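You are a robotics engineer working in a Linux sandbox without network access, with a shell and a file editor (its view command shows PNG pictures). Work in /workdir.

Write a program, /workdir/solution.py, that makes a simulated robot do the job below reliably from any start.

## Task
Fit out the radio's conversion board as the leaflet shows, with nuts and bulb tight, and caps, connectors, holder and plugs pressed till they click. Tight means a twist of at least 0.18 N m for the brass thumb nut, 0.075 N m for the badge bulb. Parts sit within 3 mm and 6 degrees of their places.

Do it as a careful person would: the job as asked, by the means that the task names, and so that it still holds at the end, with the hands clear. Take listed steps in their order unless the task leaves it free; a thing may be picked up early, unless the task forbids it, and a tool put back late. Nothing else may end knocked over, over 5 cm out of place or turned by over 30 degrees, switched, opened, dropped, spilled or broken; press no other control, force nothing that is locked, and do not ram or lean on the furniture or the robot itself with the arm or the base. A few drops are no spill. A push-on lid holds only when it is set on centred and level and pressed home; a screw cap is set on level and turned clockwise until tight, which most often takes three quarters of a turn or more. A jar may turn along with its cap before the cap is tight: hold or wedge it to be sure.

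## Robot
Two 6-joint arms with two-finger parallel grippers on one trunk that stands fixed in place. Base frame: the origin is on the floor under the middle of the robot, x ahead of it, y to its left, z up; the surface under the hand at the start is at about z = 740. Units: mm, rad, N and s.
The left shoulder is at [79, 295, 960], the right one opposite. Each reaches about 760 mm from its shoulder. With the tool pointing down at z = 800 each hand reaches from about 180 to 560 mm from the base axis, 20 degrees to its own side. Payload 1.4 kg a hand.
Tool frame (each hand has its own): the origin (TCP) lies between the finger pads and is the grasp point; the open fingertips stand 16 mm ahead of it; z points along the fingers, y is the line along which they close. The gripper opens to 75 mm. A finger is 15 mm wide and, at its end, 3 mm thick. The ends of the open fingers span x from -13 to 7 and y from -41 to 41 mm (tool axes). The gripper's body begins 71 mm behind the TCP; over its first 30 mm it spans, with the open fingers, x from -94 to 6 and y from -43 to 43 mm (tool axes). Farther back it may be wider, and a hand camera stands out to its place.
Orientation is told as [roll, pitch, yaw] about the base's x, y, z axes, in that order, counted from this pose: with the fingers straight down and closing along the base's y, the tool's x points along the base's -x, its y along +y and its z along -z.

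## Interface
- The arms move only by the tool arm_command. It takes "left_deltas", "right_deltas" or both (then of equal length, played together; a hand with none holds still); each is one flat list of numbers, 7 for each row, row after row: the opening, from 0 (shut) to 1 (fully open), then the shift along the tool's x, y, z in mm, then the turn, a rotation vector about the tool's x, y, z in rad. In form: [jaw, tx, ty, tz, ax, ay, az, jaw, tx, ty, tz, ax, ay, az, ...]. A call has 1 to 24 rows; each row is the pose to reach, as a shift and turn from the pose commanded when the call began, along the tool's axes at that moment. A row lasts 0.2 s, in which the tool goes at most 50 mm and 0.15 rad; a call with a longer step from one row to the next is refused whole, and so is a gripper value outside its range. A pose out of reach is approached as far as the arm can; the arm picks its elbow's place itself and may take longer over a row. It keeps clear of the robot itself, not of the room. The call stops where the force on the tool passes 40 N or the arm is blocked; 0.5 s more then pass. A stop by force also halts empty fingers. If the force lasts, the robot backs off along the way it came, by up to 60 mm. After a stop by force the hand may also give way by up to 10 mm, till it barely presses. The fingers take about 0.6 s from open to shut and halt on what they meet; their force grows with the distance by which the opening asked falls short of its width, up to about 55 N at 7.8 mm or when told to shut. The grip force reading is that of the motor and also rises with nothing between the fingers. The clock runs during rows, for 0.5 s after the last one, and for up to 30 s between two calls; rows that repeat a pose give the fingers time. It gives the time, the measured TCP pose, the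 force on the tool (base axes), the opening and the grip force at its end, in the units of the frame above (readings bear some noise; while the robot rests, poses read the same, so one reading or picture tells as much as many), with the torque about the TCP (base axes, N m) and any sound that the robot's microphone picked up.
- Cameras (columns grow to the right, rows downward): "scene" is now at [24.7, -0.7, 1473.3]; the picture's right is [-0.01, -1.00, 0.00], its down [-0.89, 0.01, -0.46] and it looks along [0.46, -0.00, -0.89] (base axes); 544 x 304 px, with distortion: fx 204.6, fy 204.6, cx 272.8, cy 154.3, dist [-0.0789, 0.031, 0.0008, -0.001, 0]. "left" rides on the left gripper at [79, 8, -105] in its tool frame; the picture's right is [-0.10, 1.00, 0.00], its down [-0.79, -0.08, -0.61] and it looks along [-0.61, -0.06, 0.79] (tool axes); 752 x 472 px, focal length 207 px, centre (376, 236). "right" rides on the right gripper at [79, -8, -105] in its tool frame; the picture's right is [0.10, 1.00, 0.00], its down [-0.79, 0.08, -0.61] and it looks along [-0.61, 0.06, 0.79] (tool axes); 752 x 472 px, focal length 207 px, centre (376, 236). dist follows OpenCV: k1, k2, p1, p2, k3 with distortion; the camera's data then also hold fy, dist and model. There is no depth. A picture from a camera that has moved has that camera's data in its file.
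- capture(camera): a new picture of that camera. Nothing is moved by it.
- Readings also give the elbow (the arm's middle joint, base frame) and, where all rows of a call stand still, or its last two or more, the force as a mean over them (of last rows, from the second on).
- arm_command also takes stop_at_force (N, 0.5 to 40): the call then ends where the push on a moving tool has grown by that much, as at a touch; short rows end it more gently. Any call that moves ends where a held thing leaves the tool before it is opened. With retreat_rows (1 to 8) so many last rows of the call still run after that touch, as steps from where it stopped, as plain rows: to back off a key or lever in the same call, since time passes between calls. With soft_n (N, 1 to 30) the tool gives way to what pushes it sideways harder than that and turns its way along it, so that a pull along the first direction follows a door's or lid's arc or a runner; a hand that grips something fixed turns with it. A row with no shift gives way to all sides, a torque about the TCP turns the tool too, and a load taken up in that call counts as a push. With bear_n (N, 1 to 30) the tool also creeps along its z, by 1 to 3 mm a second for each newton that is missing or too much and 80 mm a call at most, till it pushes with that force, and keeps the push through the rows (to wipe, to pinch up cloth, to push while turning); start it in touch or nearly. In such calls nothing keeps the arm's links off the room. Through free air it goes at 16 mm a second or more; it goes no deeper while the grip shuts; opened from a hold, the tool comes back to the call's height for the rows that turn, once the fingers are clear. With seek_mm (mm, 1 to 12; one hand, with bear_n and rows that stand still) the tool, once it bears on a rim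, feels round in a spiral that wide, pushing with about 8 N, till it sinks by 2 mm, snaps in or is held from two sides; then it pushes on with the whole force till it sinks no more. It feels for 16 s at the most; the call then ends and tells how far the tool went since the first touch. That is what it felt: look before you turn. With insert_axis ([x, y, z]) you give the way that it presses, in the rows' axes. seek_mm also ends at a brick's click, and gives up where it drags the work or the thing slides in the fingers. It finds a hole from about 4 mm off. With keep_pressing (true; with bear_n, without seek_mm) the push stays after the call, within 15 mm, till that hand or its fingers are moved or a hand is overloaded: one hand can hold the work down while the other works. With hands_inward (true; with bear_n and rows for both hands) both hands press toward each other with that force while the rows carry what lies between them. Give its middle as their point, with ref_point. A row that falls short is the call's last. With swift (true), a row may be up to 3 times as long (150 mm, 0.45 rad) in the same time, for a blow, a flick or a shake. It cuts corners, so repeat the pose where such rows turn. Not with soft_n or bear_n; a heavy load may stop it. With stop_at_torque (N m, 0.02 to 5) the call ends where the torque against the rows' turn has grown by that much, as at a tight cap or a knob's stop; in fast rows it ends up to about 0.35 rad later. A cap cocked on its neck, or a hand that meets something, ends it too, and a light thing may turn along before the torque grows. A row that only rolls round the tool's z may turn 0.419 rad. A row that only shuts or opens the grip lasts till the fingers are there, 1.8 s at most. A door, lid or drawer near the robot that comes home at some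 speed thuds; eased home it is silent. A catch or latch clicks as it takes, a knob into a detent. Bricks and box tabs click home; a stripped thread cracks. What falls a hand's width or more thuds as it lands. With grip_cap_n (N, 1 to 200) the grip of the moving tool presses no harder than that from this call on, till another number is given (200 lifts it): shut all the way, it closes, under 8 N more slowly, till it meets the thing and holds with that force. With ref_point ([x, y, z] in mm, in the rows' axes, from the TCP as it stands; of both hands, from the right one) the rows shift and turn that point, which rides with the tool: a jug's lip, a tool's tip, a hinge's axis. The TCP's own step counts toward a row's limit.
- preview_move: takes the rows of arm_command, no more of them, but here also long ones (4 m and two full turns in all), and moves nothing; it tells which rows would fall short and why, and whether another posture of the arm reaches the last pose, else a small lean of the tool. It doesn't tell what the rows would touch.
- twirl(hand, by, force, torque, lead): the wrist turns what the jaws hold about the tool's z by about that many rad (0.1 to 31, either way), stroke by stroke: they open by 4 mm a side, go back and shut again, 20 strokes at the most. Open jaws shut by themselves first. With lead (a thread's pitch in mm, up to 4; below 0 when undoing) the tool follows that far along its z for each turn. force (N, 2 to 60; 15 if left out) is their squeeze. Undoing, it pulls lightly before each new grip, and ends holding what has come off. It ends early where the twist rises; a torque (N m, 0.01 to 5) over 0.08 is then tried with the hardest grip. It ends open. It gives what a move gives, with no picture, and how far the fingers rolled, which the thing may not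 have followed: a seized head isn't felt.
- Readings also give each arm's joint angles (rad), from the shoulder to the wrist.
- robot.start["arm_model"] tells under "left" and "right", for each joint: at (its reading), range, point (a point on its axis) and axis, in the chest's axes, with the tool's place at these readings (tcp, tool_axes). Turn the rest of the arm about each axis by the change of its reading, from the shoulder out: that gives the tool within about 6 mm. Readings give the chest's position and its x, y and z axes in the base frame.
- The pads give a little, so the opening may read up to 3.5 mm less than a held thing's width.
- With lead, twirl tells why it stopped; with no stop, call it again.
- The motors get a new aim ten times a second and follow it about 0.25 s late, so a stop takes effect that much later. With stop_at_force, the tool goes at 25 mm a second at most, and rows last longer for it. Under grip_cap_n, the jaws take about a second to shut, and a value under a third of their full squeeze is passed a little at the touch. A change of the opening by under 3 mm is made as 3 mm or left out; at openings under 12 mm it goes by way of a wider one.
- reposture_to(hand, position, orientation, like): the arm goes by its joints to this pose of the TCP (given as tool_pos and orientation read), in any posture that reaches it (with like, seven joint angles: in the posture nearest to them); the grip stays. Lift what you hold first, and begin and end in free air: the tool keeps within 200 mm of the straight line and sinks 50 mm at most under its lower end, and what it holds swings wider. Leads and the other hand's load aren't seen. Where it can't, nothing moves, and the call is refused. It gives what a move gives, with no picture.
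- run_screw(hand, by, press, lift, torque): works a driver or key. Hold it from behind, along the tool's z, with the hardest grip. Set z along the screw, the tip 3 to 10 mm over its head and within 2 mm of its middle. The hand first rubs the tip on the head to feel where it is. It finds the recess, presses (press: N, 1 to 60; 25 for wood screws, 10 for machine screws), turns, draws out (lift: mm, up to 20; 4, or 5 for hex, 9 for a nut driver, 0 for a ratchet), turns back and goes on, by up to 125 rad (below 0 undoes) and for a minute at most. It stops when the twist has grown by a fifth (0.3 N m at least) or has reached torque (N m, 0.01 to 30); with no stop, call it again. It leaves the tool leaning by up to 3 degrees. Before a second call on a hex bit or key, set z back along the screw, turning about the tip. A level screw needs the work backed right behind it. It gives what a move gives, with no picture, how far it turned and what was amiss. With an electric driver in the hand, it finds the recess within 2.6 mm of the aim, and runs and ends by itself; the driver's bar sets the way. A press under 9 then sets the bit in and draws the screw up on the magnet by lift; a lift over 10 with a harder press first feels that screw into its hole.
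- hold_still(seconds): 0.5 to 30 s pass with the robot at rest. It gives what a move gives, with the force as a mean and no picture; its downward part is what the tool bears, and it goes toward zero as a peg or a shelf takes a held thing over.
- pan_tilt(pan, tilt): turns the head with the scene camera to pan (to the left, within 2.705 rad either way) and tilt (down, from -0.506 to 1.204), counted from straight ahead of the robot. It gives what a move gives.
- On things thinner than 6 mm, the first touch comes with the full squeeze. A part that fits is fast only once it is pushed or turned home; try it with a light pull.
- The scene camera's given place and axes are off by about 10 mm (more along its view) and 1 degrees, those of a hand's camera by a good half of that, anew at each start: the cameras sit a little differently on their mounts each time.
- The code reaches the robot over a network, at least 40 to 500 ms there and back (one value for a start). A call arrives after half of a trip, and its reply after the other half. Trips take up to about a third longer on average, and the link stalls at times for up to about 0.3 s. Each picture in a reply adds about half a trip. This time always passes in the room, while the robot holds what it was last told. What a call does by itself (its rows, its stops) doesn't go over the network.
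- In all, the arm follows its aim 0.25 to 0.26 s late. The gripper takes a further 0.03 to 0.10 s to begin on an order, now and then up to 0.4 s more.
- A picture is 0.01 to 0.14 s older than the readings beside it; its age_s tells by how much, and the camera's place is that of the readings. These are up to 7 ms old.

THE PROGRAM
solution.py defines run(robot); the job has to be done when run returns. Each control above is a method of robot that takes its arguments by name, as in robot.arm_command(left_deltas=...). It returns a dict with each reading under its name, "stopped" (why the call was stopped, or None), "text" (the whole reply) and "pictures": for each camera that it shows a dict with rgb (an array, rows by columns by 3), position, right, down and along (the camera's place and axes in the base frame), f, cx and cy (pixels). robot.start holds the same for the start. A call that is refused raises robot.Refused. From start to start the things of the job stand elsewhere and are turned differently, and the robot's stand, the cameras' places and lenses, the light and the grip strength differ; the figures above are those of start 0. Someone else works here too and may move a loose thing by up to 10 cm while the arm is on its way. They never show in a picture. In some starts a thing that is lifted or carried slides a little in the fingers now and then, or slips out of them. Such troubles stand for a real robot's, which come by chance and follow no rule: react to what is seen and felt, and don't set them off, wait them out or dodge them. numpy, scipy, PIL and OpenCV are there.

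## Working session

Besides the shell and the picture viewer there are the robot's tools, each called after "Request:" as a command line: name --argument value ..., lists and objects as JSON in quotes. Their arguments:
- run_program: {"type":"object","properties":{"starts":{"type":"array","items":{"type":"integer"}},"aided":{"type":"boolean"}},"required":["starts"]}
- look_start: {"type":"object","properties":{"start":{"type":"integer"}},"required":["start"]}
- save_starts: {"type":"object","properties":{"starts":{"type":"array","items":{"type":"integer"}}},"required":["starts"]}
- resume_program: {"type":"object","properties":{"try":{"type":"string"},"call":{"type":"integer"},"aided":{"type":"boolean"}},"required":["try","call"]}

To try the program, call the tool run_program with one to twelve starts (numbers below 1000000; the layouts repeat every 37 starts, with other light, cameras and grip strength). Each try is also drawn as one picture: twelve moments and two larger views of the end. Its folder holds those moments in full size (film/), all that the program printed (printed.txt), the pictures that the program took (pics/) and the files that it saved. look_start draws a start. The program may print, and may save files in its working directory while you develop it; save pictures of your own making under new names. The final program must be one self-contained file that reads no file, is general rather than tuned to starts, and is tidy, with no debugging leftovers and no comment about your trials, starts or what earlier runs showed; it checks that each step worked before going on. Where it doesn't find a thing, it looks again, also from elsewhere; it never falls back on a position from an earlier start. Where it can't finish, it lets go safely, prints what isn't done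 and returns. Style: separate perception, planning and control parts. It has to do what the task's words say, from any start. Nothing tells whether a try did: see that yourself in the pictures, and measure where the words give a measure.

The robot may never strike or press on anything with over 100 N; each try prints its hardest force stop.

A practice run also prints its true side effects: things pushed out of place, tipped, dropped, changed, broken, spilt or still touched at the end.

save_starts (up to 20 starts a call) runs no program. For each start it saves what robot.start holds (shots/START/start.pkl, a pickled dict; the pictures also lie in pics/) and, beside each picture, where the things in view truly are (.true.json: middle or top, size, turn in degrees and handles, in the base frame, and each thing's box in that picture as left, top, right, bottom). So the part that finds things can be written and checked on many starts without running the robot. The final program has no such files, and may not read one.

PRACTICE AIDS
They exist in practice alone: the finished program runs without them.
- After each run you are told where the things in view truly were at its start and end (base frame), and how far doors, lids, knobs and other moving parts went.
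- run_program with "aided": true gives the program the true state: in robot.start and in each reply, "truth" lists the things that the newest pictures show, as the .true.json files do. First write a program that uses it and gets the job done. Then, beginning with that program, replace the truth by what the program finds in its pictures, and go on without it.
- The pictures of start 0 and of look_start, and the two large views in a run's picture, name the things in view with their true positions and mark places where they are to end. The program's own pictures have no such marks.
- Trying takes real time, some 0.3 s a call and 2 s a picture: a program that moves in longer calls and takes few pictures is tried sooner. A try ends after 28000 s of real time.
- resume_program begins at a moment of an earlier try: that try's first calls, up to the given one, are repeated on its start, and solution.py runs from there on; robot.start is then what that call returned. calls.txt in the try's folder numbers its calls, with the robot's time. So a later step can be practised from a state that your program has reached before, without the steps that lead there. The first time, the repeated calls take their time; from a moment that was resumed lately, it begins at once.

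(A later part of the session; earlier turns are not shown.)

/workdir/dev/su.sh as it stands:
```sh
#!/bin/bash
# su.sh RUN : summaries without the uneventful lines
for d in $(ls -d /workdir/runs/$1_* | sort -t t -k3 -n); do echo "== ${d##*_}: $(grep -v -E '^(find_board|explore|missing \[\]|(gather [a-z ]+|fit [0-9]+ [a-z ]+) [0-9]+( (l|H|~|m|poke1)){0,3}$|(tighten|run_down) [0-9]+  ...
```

```bash
cd /workdir; cat src/f_planning.py | sed -n 330,600p
```

```text
                    upright = axes[:rests, 2, 2] > 0.9
                    value[:, upright] = value[:, upright].min(-1, keepdims=True)
                via = stop + (value[:, settles] + risk[:, None]).astype("f4")[..., None]
                onward = np.minimum(put, via.min((1, 2, 3), initial=np.inf))
        total = pick + own + onward
        a, g = np.unravel_index(total.argmin(), total.shape)
        if np.isinf(total[a, g]):
            return self.haul(thing)
        width = grasps.width[g]
        leg = Leg(self.arms[a], starts[start[a, g]], grasps.tool[g], width + PICK_PLAY, width, goals[end[a, g]])
        if put[a, g] <= onward[a, g]:
            leg.lean = leans[end[a, g]]
        else:
            spot, laying, yaw = np.unravel_index(via[a, ..., g].argmin(), via.shape[1:4])
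            leg.end = kind.resting(rot("z", YAWS[yaw]) @ axes[laying], spots[spot])
        return leg

    def leg_with_room(self, thing, goal):
        """The next leg as if the smaller parts were gone, and those of them that lie where it ends."""
        small = [t for t in self.scene.parts if t.loose and t.kind.grips and t.kind.radius < thing.kind.radius]
        try:
            self.overlooked = small
            leg = self.next_leg(thing, goal)
        finally:
            self.overlooked = []
        if leg.end is None:
            return leg, []
        self.booked[thing] = leg.end
        needed, hand = self.scene.footprint(thing.kind, leg.end, 12), gripper_balls(leg.gap)
        return leg, [t for t in small if (needed & self.scene.footprint(t.kind, t.pose, 0)).any()
                     or room_round(t.kind, inv(t.pose) @ np.array([leg.start, leg.end]) @ leg.grasp, hand).min() < 4]

    def haul(self, thing):
        """A leg that pinches a part at any angle at all, only to bring it within easy reach."""
        level = tool_axes(np.arange(0, 360, 5)[:, None] * DEG, np.r_[-40:34:10, 34:60:2] * DEG).reshape(-1, 3, 3)
        best = np.inf, None
        for lean in np.r_[0, 8, 16, 22:45:4] * DEG:
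            if best[0] > 4 * np.sin(lean) ** 2 + 1.2:
                axes = (level @ rot("x", np.unique([-lean, lean]))[:, None]).reshape(-1, 3, 3)
                best = min(best, self._pinch(thing, axes), key=lambda pair: pair[0])
        if best[1] is None:
            raise Trouble(f"the {thing.kind.name} is out of reach")
        return best[1]

    def _pinch(self, thing, R):
        """The cost and the leg of the best pinch with the tool's axes among R."""
        kind, start, width = thing.kind, squared(thing), min(grip.width for grip in thing.kind.grips)
        ideal = np.array([pose(R, apply(start, grip.point) - grip.depth * R[:, :, 2]) for grip in kind.grips])
        shallow, short = -(13 - kind.grips[0].depth) * R[:, :, 2], -np.clip(kind.radius / 4, 3.5, 12) * R[:, :, 2] * (1, 1, 0)
        tools = np.array([shifted(ideal, by) for by in (0, shallow, shallow + short)])
        some = np.max([arm.reach(tools)[1] for arm in self.arms], axis=0) > -0.03
        some[some] = room_round(kind, inv(start) @ tools[some], gripper_balls(FULL_GAP)[::12]) > 1
        tools, ideal = tools[some], np.broadcast_to(ideal, tools.shape)[some]
        best = np.inf, None
        for gap in np.linspace(width + PICK_PLAY, FULL_GAP, 5):
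            balls = gripper_balls(gap)
            lift = TABLE + np.maximum(1.2 - 3 * abs(tools[:, 2, 1]) - lowest(tools, gripper_balls(width)),
                                      -5 - lowest(tools, balls))
            lifted = shifted(tools, np.outer(np.clip(lift, 0, 5), UP))
            room = room_round(kind, inv(start) @ lifted, balls)
            bite = distance_to(kind)(apply(inv(start) @ lifted, PAD_POINTS)).min(1)
            good = (room > 1) & (lift < 5.2) & (bite < 0.65 * distance_to(kind)(np.array([kind.grips[0].point])))
            fits = lifted[good]
            cost = (self.costs(fits, gap, 25, [thing], -2, TABLE - 5.5, -0.03) + 2 * np.exp(-room[good] / 3) + gap / 100
                    + 0.3 * tilt_of(fits) ** 2 + 4 * fits[:, 2, 1] ** 2 + self.blur((2, len(fits)))
                    + 0.03 * norm(fits - ideal[good], axis=(1, 2)) + 0.3 * np.maximum(bite[good] + 5, 0)
                    + bool(kind.turns) * kind.radius / 15 * (1 - abs(fits[:, :3, 1] @ start[:3, :3]).max(1)))
            if cost.min(initial=np.inf) < best[0]:
                a, k = np.unravel_index(cost.argmin(), cost.shape)
                best = cost.min(), Leg(self.arms[a], start, inv(start) @ fits[k], gap)
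        return best

    def by_its_edge(self, thing, tipping):
        """A leg that takes the supply by its upper edge into the open. If `tipping`, it is left
        leaning so far that it falls on its next face."""
        kind, start = thing.kind, squared(thing)
        width, height = (kind.high - kind.low)[[1, 2] if abs(start[2, 2]) > 0.7 else [2, 1]]
        yaws = np.arctan2(start[1, 0], start[0, 0]) + np.array([[0], [np.pi]])
        grasps = inv(start) @ pose(tool_axes(yaws, np.array([-20, 0, 20]) * DEG).reshape(-1, 3, 3),
                                   thing.middle + 12 * start[:3, 0] + (height / 2 + 3) * UP)
        angles = np.array([np.arctan2(width, height) + 16 * DEG, np.pi / 2]) * tipping
        leaning, fallen = start[:3, :3] @ rot("x", angles if start[2, 1] < 0 else -angles)
        spots, crowding = self._free_spots(thing, fallen[None])
        crowding += 8 * np.exp(-self._room_at(self._room_on_mat(thing), spots) / 50)[:, None, None]
        ends = kind.resting(rot("z", YAWS) @ leaning, spots[:, None]).reshape(-1, 1, 4, 4)
        cost = self.costs((ends @ grasps).reshape(-1, 4, 4), width + PICK_PLAY, 30, [thing], 3, TABLE - 3)
        cost = (cost.reshape(2, len(ends), len(grasps)) + crowding.reshape(-1, 1)
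                + norm((ends - start)[..., :2, :] * (1, 0, 0, 0.003), axis=(-1, -2))
                + self.costs(start @ grasps, width + PICK_PLAY, 30, [thing])[:, None])
        if np.isinf(cost.min(initial=np.inf)):
            return self.haul(thing)
        a, k, g = np.unravel_index((cost + self.blur(cost.shape)).argmin(), cost.shape)
        return Leg(self.arms[a], start, grasps[g], width + PICK_PLAY, width, ends[k, 0])

    def taut(self, arm, plug, balls):
        """A pose of the hand that holds the plug in which the cord runs straight out of the supply."""
        root, outward = self.scene.cord_root
        rises = np.array([15, 35, 55])[:, None] * DEG
        ways = (np.cos(rises) * (rot("z", np.arange(-60, 61, 15) * DEG) @ outward)[:, None] + np.sin(rises) * UP)
        ways, turned = ways.reshape(-1, 1, 3), pose(rot("z", YAWS) @ plug.pose[:3, :3])
        plugs = shifted(turned, root + (CORD_LENGTH + 20) * ways - apply(turned, PLUG.middle))
        tools = (plugs @ inv(plug.local)).reshape(-1, 4, 4)
        cost = (-3 * ways @ outward + 0.5 * (plugs[..., :3, 2] * ways).sum(-1)).ravel() + self.blur(len(tools))
        cost += 0.15 * norm(arm.reach(tools)[0] - arm.q, axis=1)
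        cost[(arm.reach(tools)[1] < 0.03) | (self.clearance(tools, balls) < 15)
             | (abs(tools[:, 1, 3] - self.scene.board.pose[1, 3]) > 480)] = np.inf
        return arm.pose if np.isinf(cost.min()) else tools[cost.argmin()]

    def drag(self, thing):
        """An arm, and the poses between which the back of a shut finger draws a far part nearer;
        None where there is no room for that."""
        R = tool_axes(np.arange(-60, 61, 5)[:, None] * DEG, np.arange(50, 66, 2.5) * DEG).reshape(-1, 3, 3)
        R = (R @ rot("z", np.array([[-90], [90]]) * DEG)).reshape(-1, 3, 3)
        outward, corners = unit(R[:, :, 2] * (1, 1, 0)), apply(thing.pose, thing.kind.corners) - thing.middle
        height, shares = corners[:, 2].max() - 5, np.linspace(0.2, 1, 6)[:, None]
        beyond = (corners[corners[:, 2] > height] @ outward.T).max(0) + 9
        tips = thing.middle + height * UP + (shares * beyond)[..., None] * outward
        firsts = pose(R, tips - R @ (0.5, 0, FINGER[0, 0]))
        for way in (45, 30, 18):
            ends = [M.reshape(-1, 4, 4) for M in (firsts, shifted(firsts, -way * outward))]
            cost = np.maximum(*[self.costs(tools, 0, 25, [thing], 0.8, TABLE + 2, -0.01) for tools in ends])
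            cost += (-2 * R[:, 2, 2] - 3 * shares).ravel() + self.blur(cost.shape)
            a, k = np.unravel_index(cost.argmin(), cost.shape)
            if np.isfinite(cost[a, k]):
                return self.arms[a], ends[0][k], ends[1][k]
        return None

    def resting_place(self, thing, leg):
        """Where a held part can be laid within easy reach: as it lay, or else as it is held.
        At worst it goes back where it came from."""
        start, arm, axes = leg.start, leg.arm, np.array([leg.start, thing.pose])[:, :3, :3]
        spots, crowding = self._free_spots(thing, axes)
        crowding[:, 1] += 5
        ends = thing.kind.resting(rot("z", YAWS) @ axes[:, None], spots[:, None, None]).reshape(-1, 4, 4)
        cost = self.costs(ends @ leg.grasp, leg.width + PICK_PLAY, 30, [thing], 3, TABLE - 6)[self.arms.index(arm)]
        cost += np.maximum(norm(ends[:, :2, 3] - shoulder(arm.side)[:2], axis=1) - 430, 0) / 150
        cost -= 0.5 * (thing.kind is SUPPLY) * ends[:, :3, 0] @ self.scene.board.pose[:3, 0]
        cost -= 1.5 * (thing.kind is PLUG) * ends[:, :3, 2] @ start[:3, 2]     # or the cord winds round a finger
        cost += 2 * crowding.ravel() + norm(ends[:, :3, 3] - start[:3, 3], axis=1) / 1000 + self.blur(cost.shape)
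        return start if np.isinf(cost.min(initial=np.inf)) else ends[cost.argmin()]

    # ---- working on a part that is in its place

    def stroke(self, thing, seat):
        """An arm, the tool's poses in the seat's frame for one clockwise stroke, and the width."""
        grasps = grasps_of(thing.kind)
        tilts = tilt_of(grasps.tool)
        some = np.flatnonzero((abs(tilts) < 61 * DEG) & (grasps.tool[:, 1, 1] > 0.9))
        tools = pose(rot("z", -np.arange(0, 2 * np.pi - 0.01, STROKE_STEP)))[:, None] @ grasps.tool[some]
        width = grasps.width[0]
        cost = np.maximum(*[self.costs(seat @ tools.reshape(-1, 4, 4), width + play, 12, [thing])
                            for play in (0, STROKE_PLAY)]).reshape((2,) + tools.shape[:2])
        own = grasps.cost[some] + 0.5 * tilts[some] ** 2 + self.blur((2, 1, len(some)))
        best = np.inf, None
        for steps in (18, 15, 12, 9, 7, 5, 3, 2):
            total = sum(np.roll(cost, -k, 1) for k in range(steps + 1)) / (steps + 1) + own + 8 / steps
            a, first, g = np.unravel_index(total.argmin(), total.shape)
            if total[a, first, g] < best[0]:
                best = total[a, first, g], (self.arms[a], np.roll(tools[:, g], -first, 0)[:steps + 1], width)
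        if best[1] is None:
            raise Trouble(f"no way to turn the {thing.kind.name}")
        return best[1]

    def poke(self, thing, seat):
        """An arm, the tool's pose in the seat's frame with its shut fingers on top of the part,
        and the point of the tool that touches."""
        R = tool_axes(YAWS[:, None], TILTS).reshape(-1, 3, 3)
        tips = np.array([(FINGER_FRONT, 0, FINGER[0, 0]), (FINGER[0, 1], 0, FINGER[0, 0])])
        points = np.exp(-(R[:, 2] @ tips.T)) @ tips / np.exp(-(R[:, 2] @ tips.T)).sum(1, keepdims=True)
        tools = pose(R, thing.kind.high[2] * UP - (R @ points[..., None])[..., 0])
        cost = self.costs(seat @ tools, 0, 30, [thing]) + tilt_of(R) ** 2 + self.blur((2, len(R)))
        a, k = np.unravel_index(cost.argmin(), cost.shape)
        if np.isinf(cost[a, k]):
            raise Trouble(f"no way to press on the {thing.kind.name}")
        return self.arms[a], tools[k], points[k]

    # ---- looking and travelling

    def viewpoint(self, point, distance, arm=None, sight=-UP):
        """An arm and a tool pose from which its camera sees the point along about `sight`."""
        rays = unit(np.array([(x, 0, 1) for x in (-0.3, -0.1, 0.05)]))
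        R = tool_axes(YAWS[:, None], np.arange(-20, 51, 10) * DEG).reshape(-1, 1, 3, 3)
        reaches = np.array([1, 1.15, 1.35, 1.7, 2.2])[:, None, None]
        looks = (R @ rays[..., None])[..., 0] + 0 * reaches[..., None]
        tools = pose(R, point - looks * distance * reaches[..., None] - R @ CAMERA_AT).reshape(-1, 4, 4)
        cost = self.costs(tools, FULL_GAP, margin=12, floor=TABLE + 25)
        cost += (1.5 * np.log(reaches) + 1.5 * (1 - looks @ sight) + 0.15 * (rays[:, 0] + 0.3)).ravel()
        cost += self.blur(cost.shape)
        for row, other in zip(cost, self.arms):
            row += 0.06 * norm(other.reach(tools)[0] - other.q, axis=1) + (np.inf if arm not in (None, other) else 0)
        sights = apply(tools, CAMERA_AT) - point
        bodies = [t.body for t in self.scene.things if norm(t.middle - point) > 5]
        cost += 2.0 * (cast(point + 6 * UP, unit(sights), bodies)[0] < norm(sights, axis=1))
        a, k = np.unravel_index(cost.argmin(), cost.shape)
        if np.isinf(cost[a, k]):
            raise Trouble("there is no viewpoint")
        return self.arms[a], tools[k]

    @staticmethod
    def raised(arm, M, balls, level):
        """M lifted till all balls are over the level, and drawn into reach if need be."""
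        return arm.within_reach(shifted(M, max(level - lowest(M, balls), 0) * UP))

    def _way_up(self, arm, M, balls, level, back):
        """From M out from under the trunk's ledge, up to the level, and by at most `back`
        toward the front of the leaflet: the corners of that way."""
        x, _, z = apply(M, balls[:, :3]).T
        out = shifted(M, ((TRUNK_FRONT + 18 - x + balls[:, 3])[z < TRUNK_TOP].max(initial=0), 0, 0))
        top = self.raised(arm, out, balls, level)
        return M, out, top, shifted(top, (np.clip(self.scene.leaflet.pose[0, 3] - 40 - top[0, 3], -back, 0), 0, 0))

    def path(self, arm, target, balls):
        """Readings that lead the tool up, across over everything, and down to the target."""
        ends = np.array([arm.pose, target])
        tightest = min(self.clearance(ends, balls).min(), 8) - 1
        for back, level in product((0, 180), TABLE + np.array([45, 75, 110, 150, 200, 260])):
            up, down = ways = np.array([self._way_up(arm, M, balls, level, back) for M in ends])
            if arm.reach(ways[:, 2:])[1].min() < 0:
                continue
            q0, q1 = (arm.joints_for(way[-1]) for way in ways)
            across = np.linspace(q0, q1, int(abs(q1 - q0).max() / 0.03) + 2)[1:]
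            tools = np.array([arm.pose_at(q) for q in across])
            if (lowest(tools, balls).min() > TABLE + 40
                    and self.clearance(tools, balls).min() > (14 if level < TABLE + 150 else tightest)
                    and all(self.clearance(through(way[2:]), balls).min() > tightest - 2 for way in ways if back)):
                return [*map(arm.joints_for, through(up)), *across, *map(arm.joints_for, through(down[::-1]))]
        raise Trouble("no free path")

    def lead_in(self, arm, target, balls, supply, trailing):
        """Readings that take the supply to a spot from which its cord will trail behind it to
        the target, or None where it will anyway. Across the board the cord has to hang free."""
        here, there = supply.pose, target @ supply.local
        outward = -unit(there[:3, 0] * (1, 1, 0))
        crossing = (there[:3, 3] - here[:3, 3]) @ outward > 40 and self.scene.on_board((here + there)[:3, 3] / 2)
        straight = trailing and here[:3, 0] @ there[:3, 0] > 0.65 and not self.setbacks
        if not crossing and (straight or not self.scene.on_board(there[:3, 3])):
            return None
        heights = (250, 215, 180, 145) if crossing else (65, 80, 100)
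        angles, ranks = (a.ravel() for a in np.meshgrid(np.arange(-90, 91, 15) * DEG, range(len(heights))))
        root, ways = apply(there, CORD_ROOT), rot("z", angles) @ outward
        tools = shifted(target, 160 * ways - 35 * outward + np.outer(TABLE + np.take(heights, ranks) - root[2], UP))
        cords = root + np.array([110, 140, 170])[:, None, None] * ways
        cost = np.exp(-self._room_at(self._room_on_mat(supply), cords[..., :2]) / 15).sum(0) * crossing
        cost += 0.3 * angles ** 2 + 0.35 * ranks + 2 * self.blur(cost.shape)
        cost += 9 * (arm.reach(tools)[1] < 0.01) + 9 * (self.clearance(tools, balls) < 12)
        if cost.min() > 8:
            return None
        if not crossing:
            return self.path(arm, tools[cost.argmin()], balls)
        up = [*map(arm.joints_for, line(arm.pose, self.raised(arm, arm.pose, balls, TABLE + 110)))]
        down = arm.joints_for(tools[cost.argmin()])
        return [*up, *(np.r_[q[0], self.HOISTED, q[4:]] for q in (up[-1], down)), down]


def is_far(thing):
    """Whether a part lies beyond where fingers can close on it safely."""
    return stretch_to(thing.middle) > 686


def squared(thing):
    """The pose of a thing with its small errors of lean taken out."""
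    M = settled(thing.kind, thing.pose)
    return shifted(M, thing.middle - apply(M, thing.kind.middle))
```

```bash
cd /workdir; cat src/h_skills.py
```

```text
# ======================================================================================
# Control: handling parts
# ======================================================================================

class Fitter:
    """Looks, picks, lays, sets in, presses and screws with either hand."""
    PECKS = 6

    def __init__(self, robot):
        self.robot, self.scene = robot, Scene(robot.start)
        self.planner = Planner(self.scene)
        self.hands = {arm: Hand(robot, self.scene, arm) for arm in self.scene.arms.values()}
        self.finger_views = dict.fromkeys(self.hands, 0)

    # ---- travelling and looking

    def park(self, hand):
        if not hand.parked:
            hand.jaw = 1.0
            hand.follow(self.planner.path(hand.arm, hand.parking, hand.balls))
            hand.parked = True

    def travel(self, hand, target):
        for other in self.hands.values():
            if other is not hand:
                self.park(other)
        if hand.held and hand.held.kind is SUPPLY:
            way = self.planner.lead_in(hand.arm, target, hand.balls, hand.held, hand.leg.trailing)
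            if way:
                hand.follow(way, 0.5)
                hand.leg.trailing = True
        try:
            hand.follow(self.planner.path(hand.arm, target, hand.balls))
        except Trouble as trouble:
            trouble.tool = target
            raise

    def come_over(self, hand, target):
        """Goes to target(), a pose on the board, after a look from above the board's fittings."""
        for _ in range(3):
            meant = target()
            self.travel(hand, self.planner.raised(hand.arm, meant, hand.balls, TABLE + STUD_TOP + 10))
            view = hand.look()
            seen = self.scene.track_board(view)
            if hand.held:
                self.scene.track_held(view, hand.held)
            if seen is False:
                raise Trouble("the board is not where it was")
            if norm(target()[:3, 3] - meant[:3, 3]) < 8:
                return hand.glide(target(), 0.4)
        raise Trouble("the board does not keep still")

    def observe(self, point, distance, arm=None, sight=-UP):
        self.regain_board()
        return self._look_at(point, distance, arm, sight)

    def _look_at(self, point, distance, arm, sight):
        arm, tool = self.planner.viewpoint(point, distance, arm, sight)
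        hand = self.hands[arm]
        hand.jaw = 1.0
        self.travel(hand, tool)
        view = hand.look()
        if self.finger_views[arm] < 4:
            self.finger_views[arm] += bool(self.scene.track_fingers(view))
        return view

    def views_of(self, thing):
        """Pictures of a thing: first from where a hand is, then from two sides."""
        hand = min(self.hands.values(), key=lambda h: norm(h.arm.pose[:3, 3] - thing.middle))
        yield hand.look()
        for side in (1, -1):
            yield self.observe(thing.middle, 110 + 1.5 * thing.kind.radius, sight=unit(np.array([0.3, 0.5 * side, -1])))

    def find_board(self):
        for hand in self.hands.values():
            if self.scene.board.known:
                self.park(hand)
            else:
                hand.follow([hand.arm.reach(hand.parking)[0]])
                hand.parked = True
        for pan, tilt in ((0, 1.0), (0.15, 0.85), (-0.15, 1.15)):
            self.robot.pan_tilt(pan=pan, tilt=tilt)
            if self.scene.overview(self.robot.capture(camera="scene")["pictures"]["scene"]):
                return
        raise Trouble("the board is not to be seen")

    def regain_board(self):
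        """Where the board has been missed, looks for it from above, in the end with the head camera."""
        for side in (1, -1):
            if self.scene.board_missed:
                sight = unit(np.array([0.35, 0.5 * side, -1]))
                self.scene.track_board(self._look_at(self.scene.board.middle, 290, None, sight))
        if self.scene.board_missed:
            self.find_board()

    def _outlooks(self, arm):
        return self.scene.board.pose[:3, 3] + np.array(
            [(-130, 100, 0), (-90, 280, 0), (80, 280, 0), (-60, 400, 0)]) * (1, arm.side, 1)

    def explore(self):
        """Looks over the board and the whole mat with both hands."""
        scene = self.scene
        for arm in self.hands:
            for attempt in range(5):
                sight = unit(np.array([0.35, 0.5 * arm.side * (-1) ** attempt, -1]))
                if scene.track_board(self._look_at(scene.board.middle, 270, arm, sight)) and attempt:
                    break
            for point in self._outlooks(arm):
                scene.survey(self.observe(point, 270, arm))

    def search(self, kind, near):
        """Looks from `near` outward till all things of the kind are found."""
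        around = near * (1, 1, 0) + TABLE * UP + np.array([(0, 0, 0), (-70, 0, 0), (40, 70, 0), (40, -70, 0)])
        corners = self.scene.board.pose[:3, 3] + np.array([(0, 0, 0), (230, 300, 0), (230, -300, 0)])
        farther = np.vstack([*map(self._outlooks, self.hands), corners])
        for point in [*around, *sorted(farther, key=lambda p: norm(p - near))]:
            with suppress(Trouble):
                self.scene.survey(self.observe(point, 180 if norm(point - near) < 100 else 250))
            self.review(self.scene.surplus())
            if self.scene.loose(kind) and kind not in self.scene.missing():
                return
        self.review(t for t in self.scene.parts if t.loose and not self.scene.loose(kind))
        if not self.scene.loose(kind):
            raise Trouble(f"no {kind.name} is to be found")

    def review(self, things):
        """Takes a close look at things that may have been mistaken."""
        for thing in things:
            with suppress(Trouble):
                self.inspect(thing)

    def inspect(self, thing):
        """Takes a close look from above, to be sure which way round a part lies."""
        radius, grain = thing.kind.radius, thing.grain
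        for distance in (85, 70):
            if thing.known and not thing.inspected:
                view, thing.grain = self.observe(thing.middle, distance + 1.6 * radius), np.inf
                self.scene.survey(view, 1.2)
                thing.inspected, grain = thing.grain < 0.55 + radius / 120, min(thing.grain, grain)
        thing.grain = grain
        if not thing.known:
            raise Trouble(f"the {thing.kind.name} is not where it was")

    def find_label(self, supply):
        """Settles which way round the supply lies, by a look at the face that is best seen."""
        def roll_over():
            supply.put(twist(np.r_[0, 0, 0, np.pi * supply.pose[:3, 0]], supply.middle) @ supply.pose,
                       at_rest(SUPPLY, supply.pose, 2, 2 * DEG))

        if supply.pose[:3, 2] @ (shoulder(1) - supply.middle) < 0:
            roll_over()
        view = self.observe(supply.middle, 150, sight=-unit(supply.pose[:3, 2] + 0.8 * UP))
        if not self.scene.track(view, supply, 2):
            self.scene.survey(view)
            raise Trouble("the power supply does not lie as it seemed")
        if not self.scene.label_shows(view, supply):
            roll_over()

    def cord_by(self, thing):
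        """Looks from above whether the cord is in the way of taking a part."""
        view = self.observe(thing.middle, 140 + thing.kind.radius)
        self.scene.survey(view)
        if not thing.known:
            raise Trouble(f"the {thing.kind.name} is not where it was")
        return self.scene.cord_by(view, thing)

    # ---- taking and leaving

    def drag(self, thing, arm, first, last):
        """Draws a far part nearer under the back of a finger."""
        hand, believed = self.hands[arm], thing.middle
        self.travel(hand, shifted(first, 45 * UP))
        hand.close(20)
        for height in (24, 12):
            view = hand.look()
            self.scene.track_around(view, thing)
            self.scene.track(view, thing, 1)
            hand.glide(shifted(first, thing.middle - believed + height * UP), 0.3)
        hand.glide(shifted(first, thing.middle - believed), 0.12)
        hand.trace(line(hand.arm.pose, shifted(last, thing.middle - believed)), 0.12, push=2)
        hand.rise(40)
        thing.forget()
        self.scene.survey(hand.look())
        if not thing.known:
            self.scene.survey(self.observe(apply(last, (0, 0, FINGER[0, 0])), 120))

    def pick(self, thing, leg):
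        scene, hand, kind = self.scene, self.hands[leg.arm], thing.kind

        def grasp():
            return aligned(kind, squared(thing), leg.start) @ leg.grasp

        hand.jaw = min(leg.gap / FULL_GAP, 1.0)
        self.travel(hand, shifted(grasp(), 30 * UP))
        view = hand.look()
        scene.track_around(view, thing)
        if not (scene.track(view, thing, 0.5, 0.6, 12) is not False or scene.track(view, thing, 3)
                or scene.track_propped(view, thing)):
            thing.known = False
            scene.survey(view)
            raise Trouble(f"the {kind.name} is not where it was")
        if not self.planner.can_take(hand.arm, grasp(), leg.gap, thing):
            raise Trouble(f"the {kind.name} cannot be taken as planned")
        hand.glide(shifted(grasp(), 16 * UP))
        hand.glide(shifted(grasp(), 0.5 * UP), 0.25)
        view = hand.look()
        scene.track_around(view, thing)
        scene.track(view, thing, 0.2)
        hand.settle(grasp(), tolerance=1.4)
        if hand.bears and hand.arm.pose[2, 3] > grasp()[2, 3] + 3.5:
            raise Trouble(f"the fingers do not get down round the {kind.name}")
        hand.close(kind.squeeze)
        leg.start = aligned(kind, squared(thing), leg.start)
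        scene.mat |= scene.footprint(kind, thing.pose, 10)
        self._take_hold(hand, thing, leg)
        for plug in scene.loose(PLUG) if kind is SUPPLY else ():
            leg.trailing = apply(inv(thing.pose), plug.middle)[0] < CORD_ROOT[0] - 25
            plug.forget()
        hand.rise(25)
        if not hand.grips(leg.width):
            raise Trouble(f"the {kind.name} is not held right")
        scene.track_held(hand.look(), thing)
        return hand

    @staticmethod
    def _take_hold(hand, thing, leg):
        """Follows how the closing fingers have turned and centred a part."""
        tool, pinched = hand.arm.pose, leg.width is None
        if pinched:
            turned = in_line(thing.kind, leg.start, leg.start @ leg.grasp, hand.arm.gap)
            thing.local = turned @ inv(leg.start) @ thing.pose
            leg.grasp, leg.width = inv(turned) @ leg.start @ leg.grasp, hand.arm.gap + 1
        thing.hand_to(hand.arm)
        hand.held, hand.leg = thing, leg
        thing.loosen([1.1, 3, 0.4, 5 * DEG, 1 * DEG, 5 * DEG], tool[:3, :3])
        thing.constrain(tool @ inv(leg.grasp), [99, 0.1, 99, 0.4 * DEG, 99, 0.4 * DEG], tool[:3, :3], hand.arm)
        if pinched:
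            thing.loosen([3, 3, 2, 4 * DEG, 4 * DEG, 10 * DEG])

    @staticmethod
    def let_go(hand, host=None):
        """Opens and withdraws. A loose plug gets more room, as its cord turns it between the fingers."""
        thing, hand.held = hand.held, None
        thing.hand_to(host)
        hand.open(hand.arm.gap + RELEASE_PLAY + (14 if thing.kind is PLUG and host is None else 1.5))
        hand.withdraw(thing.kind.retreat)

    def lay(self, hand, where=None):
        """Sets the held part down at a pose on the mat, and sees how it comes to rest."""
        scene, thing = self.scene, hand.held
        if where is None:
            where = self.planner.resting_place(thing, hand.leg)

        def tool(height):
            level = where @ hand.leg.grasp
            part = level @ thing.local
            M = shifted(level, apply(where, thing.kind.middle) - apply(part, thing.kind.middle))
            under = min(apply(M @ thing.local, thing.kind.corners)[:, 2].min(), lowest(M, gripper_balls(hand.arm.gap)))
            return shifted(M, (height + scene.floor_under(M[:3, 3]) - under) * UP)

        self.travel(hand, tool(20))
        view = hand.look()
        scene.track_board(view)
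        if not hand.grips(hand.arm.gap):
            raise Trouble(f"the {thing.kind.name} has slipped")
        scene.track_held(view, thing)
        hand.glide(tool(4), 0.25)
        if hand.bears and thing.kind.radius > 40:
            raise Trouble(f"something lies under the {thing.kind.name}")
        hand.glide(tool(0.3), 0.1)
        self.let_go(hand)
        rest = settled(thing.kind, thing.pose, scene.floor_under(thing.middle))
        thing.put(rest, at_rest(thing.kind, rest, 3, 6 * DEG))
        thing.inspected &= thing.kind is not PLUG
        scene.mat &= ~scene.footprint(thing.kind, thing.pose, 5)
        view = hand.look()
        if not scene.track(view, thing):
            thing.known = False
            scene.survey(view)

    def recover(self, trouble):
        """Gets both hands empty and clear, whatever went wrong."""
        busy = max(self.hands.values(), key=lambda hand: not hand.parked)
        self.planner.setbacks.append(busy.arm.pose if trouble.tool is None else trouble.tool)
        for hand in self.hands.values():
            if hand.held and hand.arm.gap > 4:
                hand.held.inspected = False
                with suppress(Trouble):
                    hand.rise(hand.held.kind.entry + 8, 0.2)
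                    self.lay(hand)
            if hand.held:
                hand.held.forget()
                hand.held = None
            if not hand.parked:
                with suppress(Trouble):
                    hand.open(max(hand.arm.gap + RELEASE_PLAY, 20))
                    hand.glide(self.planner.raised(hand.arm, hand.arm.pose, hand.balls, TABLE + 50), 0.3)
        with suppress(Trouble):
            self.regain_board()

    # ---- fitting

    def set_in(self, hand, place):
        """Lowers the held part into its place and lets go; tells whether it clicked. Where it
        lands on the rim, it is lifted and tried again where the opening most likely is."""
        thing, kind, free_way = hand.held, place.kind, place.kind.entry - place.kind.stop

        def goal():
            return aligned(kind, place.pose, hand.leg.end) @ hand.leg.lean

        def tool(height, aside=(0, 0)):
            return shifted(goal(), (*aside, height)) @ inv(thing.local)

        def offset():
            return thing.pose[:3, 3] - goal()[:3, 3]

        def entered():
            return free_way < 3 or offset()[2] < kind.entry - min(5, 0.4 * kind.entry)

        self.come_over(hand, lambda: tool(kind.entry + 12))
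        self._sight(hand, place)
        search = RimSearch(kind.capture, thing.doubt(place.host, thing.pose[:3, 3])[:2, :2])
        for _ in range(self.PECKS):
            if not self.planner.can_take(hand.arm, tool(kind.stop), hand.leg.width, thing):
                raise Trouble(f"the {kind.name} cannot be set in as it is held")
            hand.glide(tool(kind.entry + 3, search.aim), 0.15)
            self._sight(hand, place)
            hand.settle(tool(kind.entry + 3, search.aim), thing.local[:3, 3])
            clicks, tried = hand.clicks, offset()[:2]
            hand.glide(tool(kind.entry - min(free_way + 2.5, 8), search.aim), 0.12, 0)
            if not entered() and hand.force[2] < 5:
                hand.glide(tool(kind.entry - min(free_way + 2.5, 8) - 3.5, search.aim), 0.1, 0)
            if entered():
                if free_way > 7:
                    hand.glide(tool(kind.stop - 1.5, search.aim), 0.15, 0)
                if kind.clicks and hand.clicks == clicks:
                    hand.press(thing.local[:3, 3], offset()[2] + 4)
                if hand.clicks == clicks:
                    self._sight(hand, place)
                inside = min(kind.entry - 2, 5) if kind.clicks else kind.entry - min(0.62 * free_way - 0.6, 9)
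                if hand.clicks > clicks or offset()[2] < inside and norm(offset()[:2]) < kind.capture + 2.5:
                    place.part = thing
                    self.let_go(hand, place.host)
                    return hand.clicks > clicks
            search.missed(tried)
            hand.glide(tool(kind.entry + 7, search.aim), 0.2, 0)
        raise Trouble(f"the {kind.name} does not go in")

    def _sight(self, hand, place):
        """Sees where the held part and its place are."""
        scene, view = self.scene, hand.look()
        seen = scene.track_board(view)
        for thing in scene.things:
            if thing.parent is scene.board and thing.kind is AMP:
                seen = scene.track(view, thing, 0.15, 0.45, 16) or scene.track(view, thing, 1) or seen
        if seen is False:
            raise Trouble("the board is not where it was")
        if not hand.grips(hand.leg.width):
            raise Trouble(f"the {place.kind.name} has slipped")
        scene.track_held(view, hand.held)

    def press_home(self, place, force):
        """Presses a part that stands in its place with the shut fingertips; True on a click."""
        thing = place.part
        arm, poke, point = self.planner.poke(thing, place.pose)
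        hand = self.hands[arm]

        def tool(height):
            return shifted(place.pose @ poke, (thing.pose[2, 3] - place.pose[2, 3] + height) * UP)

        self.travel(hand, tool(30))
        hand.close(20)
        self.come_over(hand, lambda: tool(12))
        self.scene.track(hand.look(), thing)
        hand.settle(tool(4), point)
        clicks = hand.clicks
        hand.glide(tool(-2), 0.1, 0)
        clicked = hand.clicks > clicks or hand.press(point, place.kind.stop + 5, force)
        hand.rise(25)
        return clicked

    def screw(self, place, turns):
        """Turns a part clockwise, stroke by stroke; True if it is tight within so many turns."""
        scene, thing, thread = self.scene, place.part, place.kind.thread
        arm, stroke, width = self.planner.stroke(thing, place.pose)
        hand, sweep = self.hands[arm], (len(stroke) - 1) * STROKE_STEP / (2 * np.pi)

        def tools(height=0.0):
            return shifted(place.pose @ stroke, (place.height + height) * UP)

        hand.jaw = (width + STROKE_PLAY) / FULL_GAP
        self.come_over(hand, lambda: tools(20)[0])
        goal, firmness, frictions = place.turns + turns, 0, []
        for n in count():
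            if n % 4 == 0:
                scene.track_board(hand.look())
                hand.glide(tools(3 if n else 8)[0], 0.2)
                hand.settle(tools()[0], tolerance=1.4)
            hand.close(thread.squeeze)
            if not hand.grips(width):
                raise Trouble(f"the {thing.kind.name} is not between the fingers")
            push = thread.push * (place.height < thread.pitch)
            stopped = hand.trace(tools(-0.7)[1:], 0.4 if firmness else 1.0, push=push, stop_at_torque=thread.limit)
            reached = int(norm(tools()[:, :3, :3] - arm.pose[:3, :3], axis=(1, 2)).argmin())
            place.turns += sweep * reached / (len(stroke) - 1)
            hard = stopped and reached <= 2 or n > 0 and hand.moment[2] - np.mean(frictions) > thread.tight
            firmness = firmness + 1 + hard if stopped or hard else 0
            if push:
                hand.trace(tools()[reached:reached + 1], 0.5)
            hand.open(width + STROKE_PLAY)
            if firmness >= 3 or place.turns >= goal and not firmness:
                hand.rise(25)
                return firmness >= 3
            hand.trace(tools()[reached::-1], 1.1)
            frictions.append(np.clip(-hand.moment[2], 0, 0.1))
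```

Request:
run_program --starts '[33,70,107]'

```text
start 33: the program ran to its end; ended at 366 s after 250 calls; force stops 0; side effects: none; picture: runs/051_start33/film.png
truly, at the start (base frame, mm): conversion board middle [479.0, 34.0, 778.0], turned -90.0 degrees; red amplifier module middle [621.0, -279.0, 751.0], turned 180.0 degrees; white spacer middle [274.0, -42.0, 747.0], turned -49.0 degrees; white spacer middle [328.0, -220.0, 747.0], turned -6.0 degrees; white spacer middle [469.0, -349.0, 747.0], turned -30.0 degrees; white spacer middle [613.0, -110.0, 747.0], turned -12.0 degrees; black power supply middle [330.0, 390.0, 761.0], turned 90.0 degrees; wooden clamp bar middle [482.0, 269.0, 746.0], turned 2.0 degrees; black post cap middle [315.0, 140.0, 746.0], turned 100.0 degrees; black post cap middle [619.0, -184.0, 746.0], turned -83.0 degrees; black post cap middle [414.0, -152.0, 746.0], turned -108.0 degrees; black post cap middle [386.0, -192.0, 746.0], turned -69.0 degrees; green terminal block middle [401.0, 205.0, 746.0], turned -32.0 degrees; green terminal block middle [489.0, -408.0, 746.0], turned 63.0 degrees; brass thumb nut middle [316.0, 57.0, 747.0], turned -129.0 degrees; brass thumb nut middle [527.0, 325.0, 747.0], turned -93.0 degrees
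truly, at the end (base frame, mm): conversion board middle [479.0, 34.0, 778.0], turned -90.0 degrees; red amplifier module middle [621.0, -279.0, 751.0], turned 180.0 degrees; white spacer middle [328.0, -220.0, 747.0], turned -6.0 degrees; white spacer middle [469.0, -349.0, 747.0], turned -30.0 degrees; white spacer middle [613.0, -110.0, 747.0], turned -12.0 degrees; black power supply middle [532.0, 95.0, 771.0], turned -90.0 degrees; wooden clamp bar middle [532.0, 91.0, 793.0], turned -90.0 degrees; black post cap middle [619.0, -184.0, 746.0], turned -83.0 degrees; black post cap middle [414.0, -152.0, 746.0], turned -108.0 degrees; black post cap middle [386.0, -192.0, 746.0], turned -69.0 degrees; green terminal block middle [401.0, 205.0, 746.0], turned -32.0 degrees; green terminal block middle [489.0, -408.0, 746.0], turned 63.0 degrees; brass thumb nut middle [316.0, 57.0, 747.0], turned -129.0 degrees; brass thumb nut middle [288.0, 239.0, 747.0], turned 117.0 degrees; green lever connector middle [342.0, 100.0, 747.0], turned -120.0 degrees; green lever connector middle [336.0, 277.0, 747.0], turned 97.0 degrees

start 70: the program ran to its end; ended at 399 s after 224 calls; force stops 0; side effects: none; picture: runs/051_start70/film.png
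truly, at the start (base frame, mm): conversion board middle [479.0, 34.0, 778.0], turned -90.0 degrees; red amplifier module middle [621.0, -279.0, 751.0], turned 180.0 degrees; white spacer middle [274.0, -42.0, 747.0], turned -49.0 degrees; white spacer middle [328.0, -220.0, 747.0], turned -6.0 degrees; white spacer middle [469.0, -349.0, 747.0], turned -30.0 degrees; white spacer middle [613.0, -110.0, 747.0], turned -12.0 degrees; black power supply middle [330.0, 390.0, 761.0], turned 90.0 degrees; wooden clamp bar middle [482.0, 269.0, 746.0], turned 2.0 degrees; black post cap middle [315.0, 140.0, 746.0], turned 100.0 degrees; black post cap middle [619.0, -184.0, 746.0], turned -83.0 degrees; black post cap middle [414.0, -152.0, 746.0], turned -108.0 degrees; black post cap middle [386.0, -192.0, 746.0], turned -69.0 degrees; green terminal block middle [401.0, 205.0, 746.0], turned -32.0 degrees; green terminal block middle [489.0, -408.0, 746.0], turned 63.0 degrees; brass thumb nut middle [316.0, 57.0, 747.0], turned -129.0 degrees; brass thumb nut middle [527.0, 325.0, 747.0], turned -93.0 degrees
truly, at the end (base frame, mm): conversion board middle [479.0, 34.0, 778.0], turned -90.0 degrees; red amplifier module middle [621.0, -279.0, 751.0], turned 180.0 degrees; white spacer middle [328.0, -220.0, 747.0], turned -6.0 degrees; white spacer middle [469.0, -349.0, 747.0], turned -30.0 degrees; white spacer middle [613.0, -110.0, 747.0], turned -12.0 degrees; black power supply middle [532.0, 97.0, 771.0], turned -90.0 degrees; wooden clamp bar middle [532.0, 92.0, 793.0], turned -90.0 degrees; black post cap middle [619.0, -184.0, 746.0], turned -83.0 degrees; black post cap middle [414.0, -152.0, 746.0], turned -108.0 degrees; black post cap middle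 [386.0, -192.0, 746.0], turned -69.0 degrees; green terminal block middle [403.0, 203.0, 746.0], turned -13.0 degrees; green terminal block middle [489.0, -408.0, 746.0], turned 63.0 degrees; brass thumb nut middle [316.0, 57.0, 747.0], turned -129.0 degrees; brass thumb nut middle [285.0, 241.0, 747.0], turned -153.0 degrees; green lever connector middle [345.0, 102.0, 747.0], turned 180.0 degrees; green lever connector middle [336.0, 277.0, 747.0], turned 97.0 degrees

start 107: the program ran to its end; ended at 678 s after 367 calls; force stops 0; side effects: none; picture: runs/051_start107/film.png
truly, at the start (base frame, mm): conversion board middle [479.0, 34.0, 778.0], turned -90.0 degrees; red amplifier module middle [621.0, -279.0, 751.0], turned 180.0 degrees; white spacer middle [274.0, -42.0, 747.0], turned -49.0 degrees; white spacer middle [328.0, -220.0, 747.0], turned -7.0 degrees; white spacer middle [468.0, -349.0, 747.0], turned -30.0 degrees; white spacer middle [613.0, -110.0, 747.0], turned -12.0 degrees; black power supply middle [330.0, 390.0, 761.0], turned 90.0 degrees; wooden clamp bar middle [482.0, 269.0, 746.0], turned 2.0 degrees; black post cap middle [315.0, 140.0, 746.0], turned 100.0 degrees; black post cap middle [619.0, -185.0, 746.0], turned -83.0 degrees; black post cap middle [414.0, -152.0, 746.0], turned -108.0 degrees; black post cap middle [386.0, -192.0, 746.0], turned -69.0 degrees; green terminal block middle [401.0, 205.0, 746.0], turned -32.0 degrees; green terminal block middle [489.0, -408.0, 746.0], turned 63.0 degrees; brass thumb nut middle [316.0, 57.0, 747.0], turned -129.0 degrees; brass thumb nut middle [527.0, 325.0, 747.0], turned -93.0 degrees
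truly, at the end (base frame, mm): conversion board middle [475.0, 10.0, 778.0], turned -94.0 degrees; red amplifier module middle [621.0, -279.0, 751.0], turned 180.0 degrees; white spacer middle [274.0, -42.0, 747.0], turned -49.0 degrees; white spacer middle [328.0, -220.0, 747.0], turned -7.0 degrees; white spacer middle [468.0, -349.0, 747.0], turned -30.0 degrees; white spacer middle [613.0, -110.0, 747.0], turned -12.0 degrees; black power supply middle [530.0, 68.0, 771.0], turned -94.0 degrees; wooden clamp bar middle [532.0, 64.0, 793.0], turned -94.0 degrees; black post cap middle [303.0, 139.0, 746.0], turned 180.0 degrees; black post cap middle [619.0, -185.0, 746.0], turned -83.0 degrees; black post cap middle [414.0, -152.0, 746.0], turned -108.0 degrees; black post cap middle [386.0, -192.0, 746.0], turned -69.0 degrees; green terminal block middle [402.0, 206.0, 746.0], turned -36.0 degrees; green terminal block middle [489.0, -408.0, 746.0], turned 63.0 degrees; brass thumb nut middle [316.0, 57.0, 747.0], turned -129.0 degrees; brass thumb nut middle [287.0, 248.0, 747.0], turned 87.0 degrees
```

```bash
cd /workdir; dev/su.sh 051 600
```

```text
== start33: missing ['stand', 'plug'];clear_lane clamp bar 30 H l;clear_lane thumb nut 47 H l;clear_lane lever connector 63 H l;clear_lane lamp holder 78 H [80: is not where it was];clear_lane bulb 82 H [84: is not where it was];11 power supply 86 r l s H l LAB1 l r r r r s LAB1 CORD H l;clear_cord 11 power supply 210 s;cpu 64 calls 250 left [];
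== start70: missing ['plug'];clear_lane clamp bar 30 H l;clear_lane thumb nut 46 H l;clear_lane lever connector 61 H ~ l;clear_lane lamp holder 77 H l;11 power supply 92 l s H l LAB1 l r r r r s LAB1 ^;clear_cord 11 power supply 195;cpu 45 calls 224 left [];
== start107: missing ['plug'];clear_lane clamp bar 30 H l;clear_lane thumb nut 49 H l;clear_lane lever connector 65 H l;clear_lane lamp holder 80 H l;11 power supply 95 l s H l r s [161: does not lie as it seemed] r r r r s [184: is not where it was] r r r s ^ [240: is not in its place] r r r r r r r r r r r r r r r r r [334: no power supply is to be found];clear_cord 11 power supply 340;cpu 130 calls 367 left [];
```

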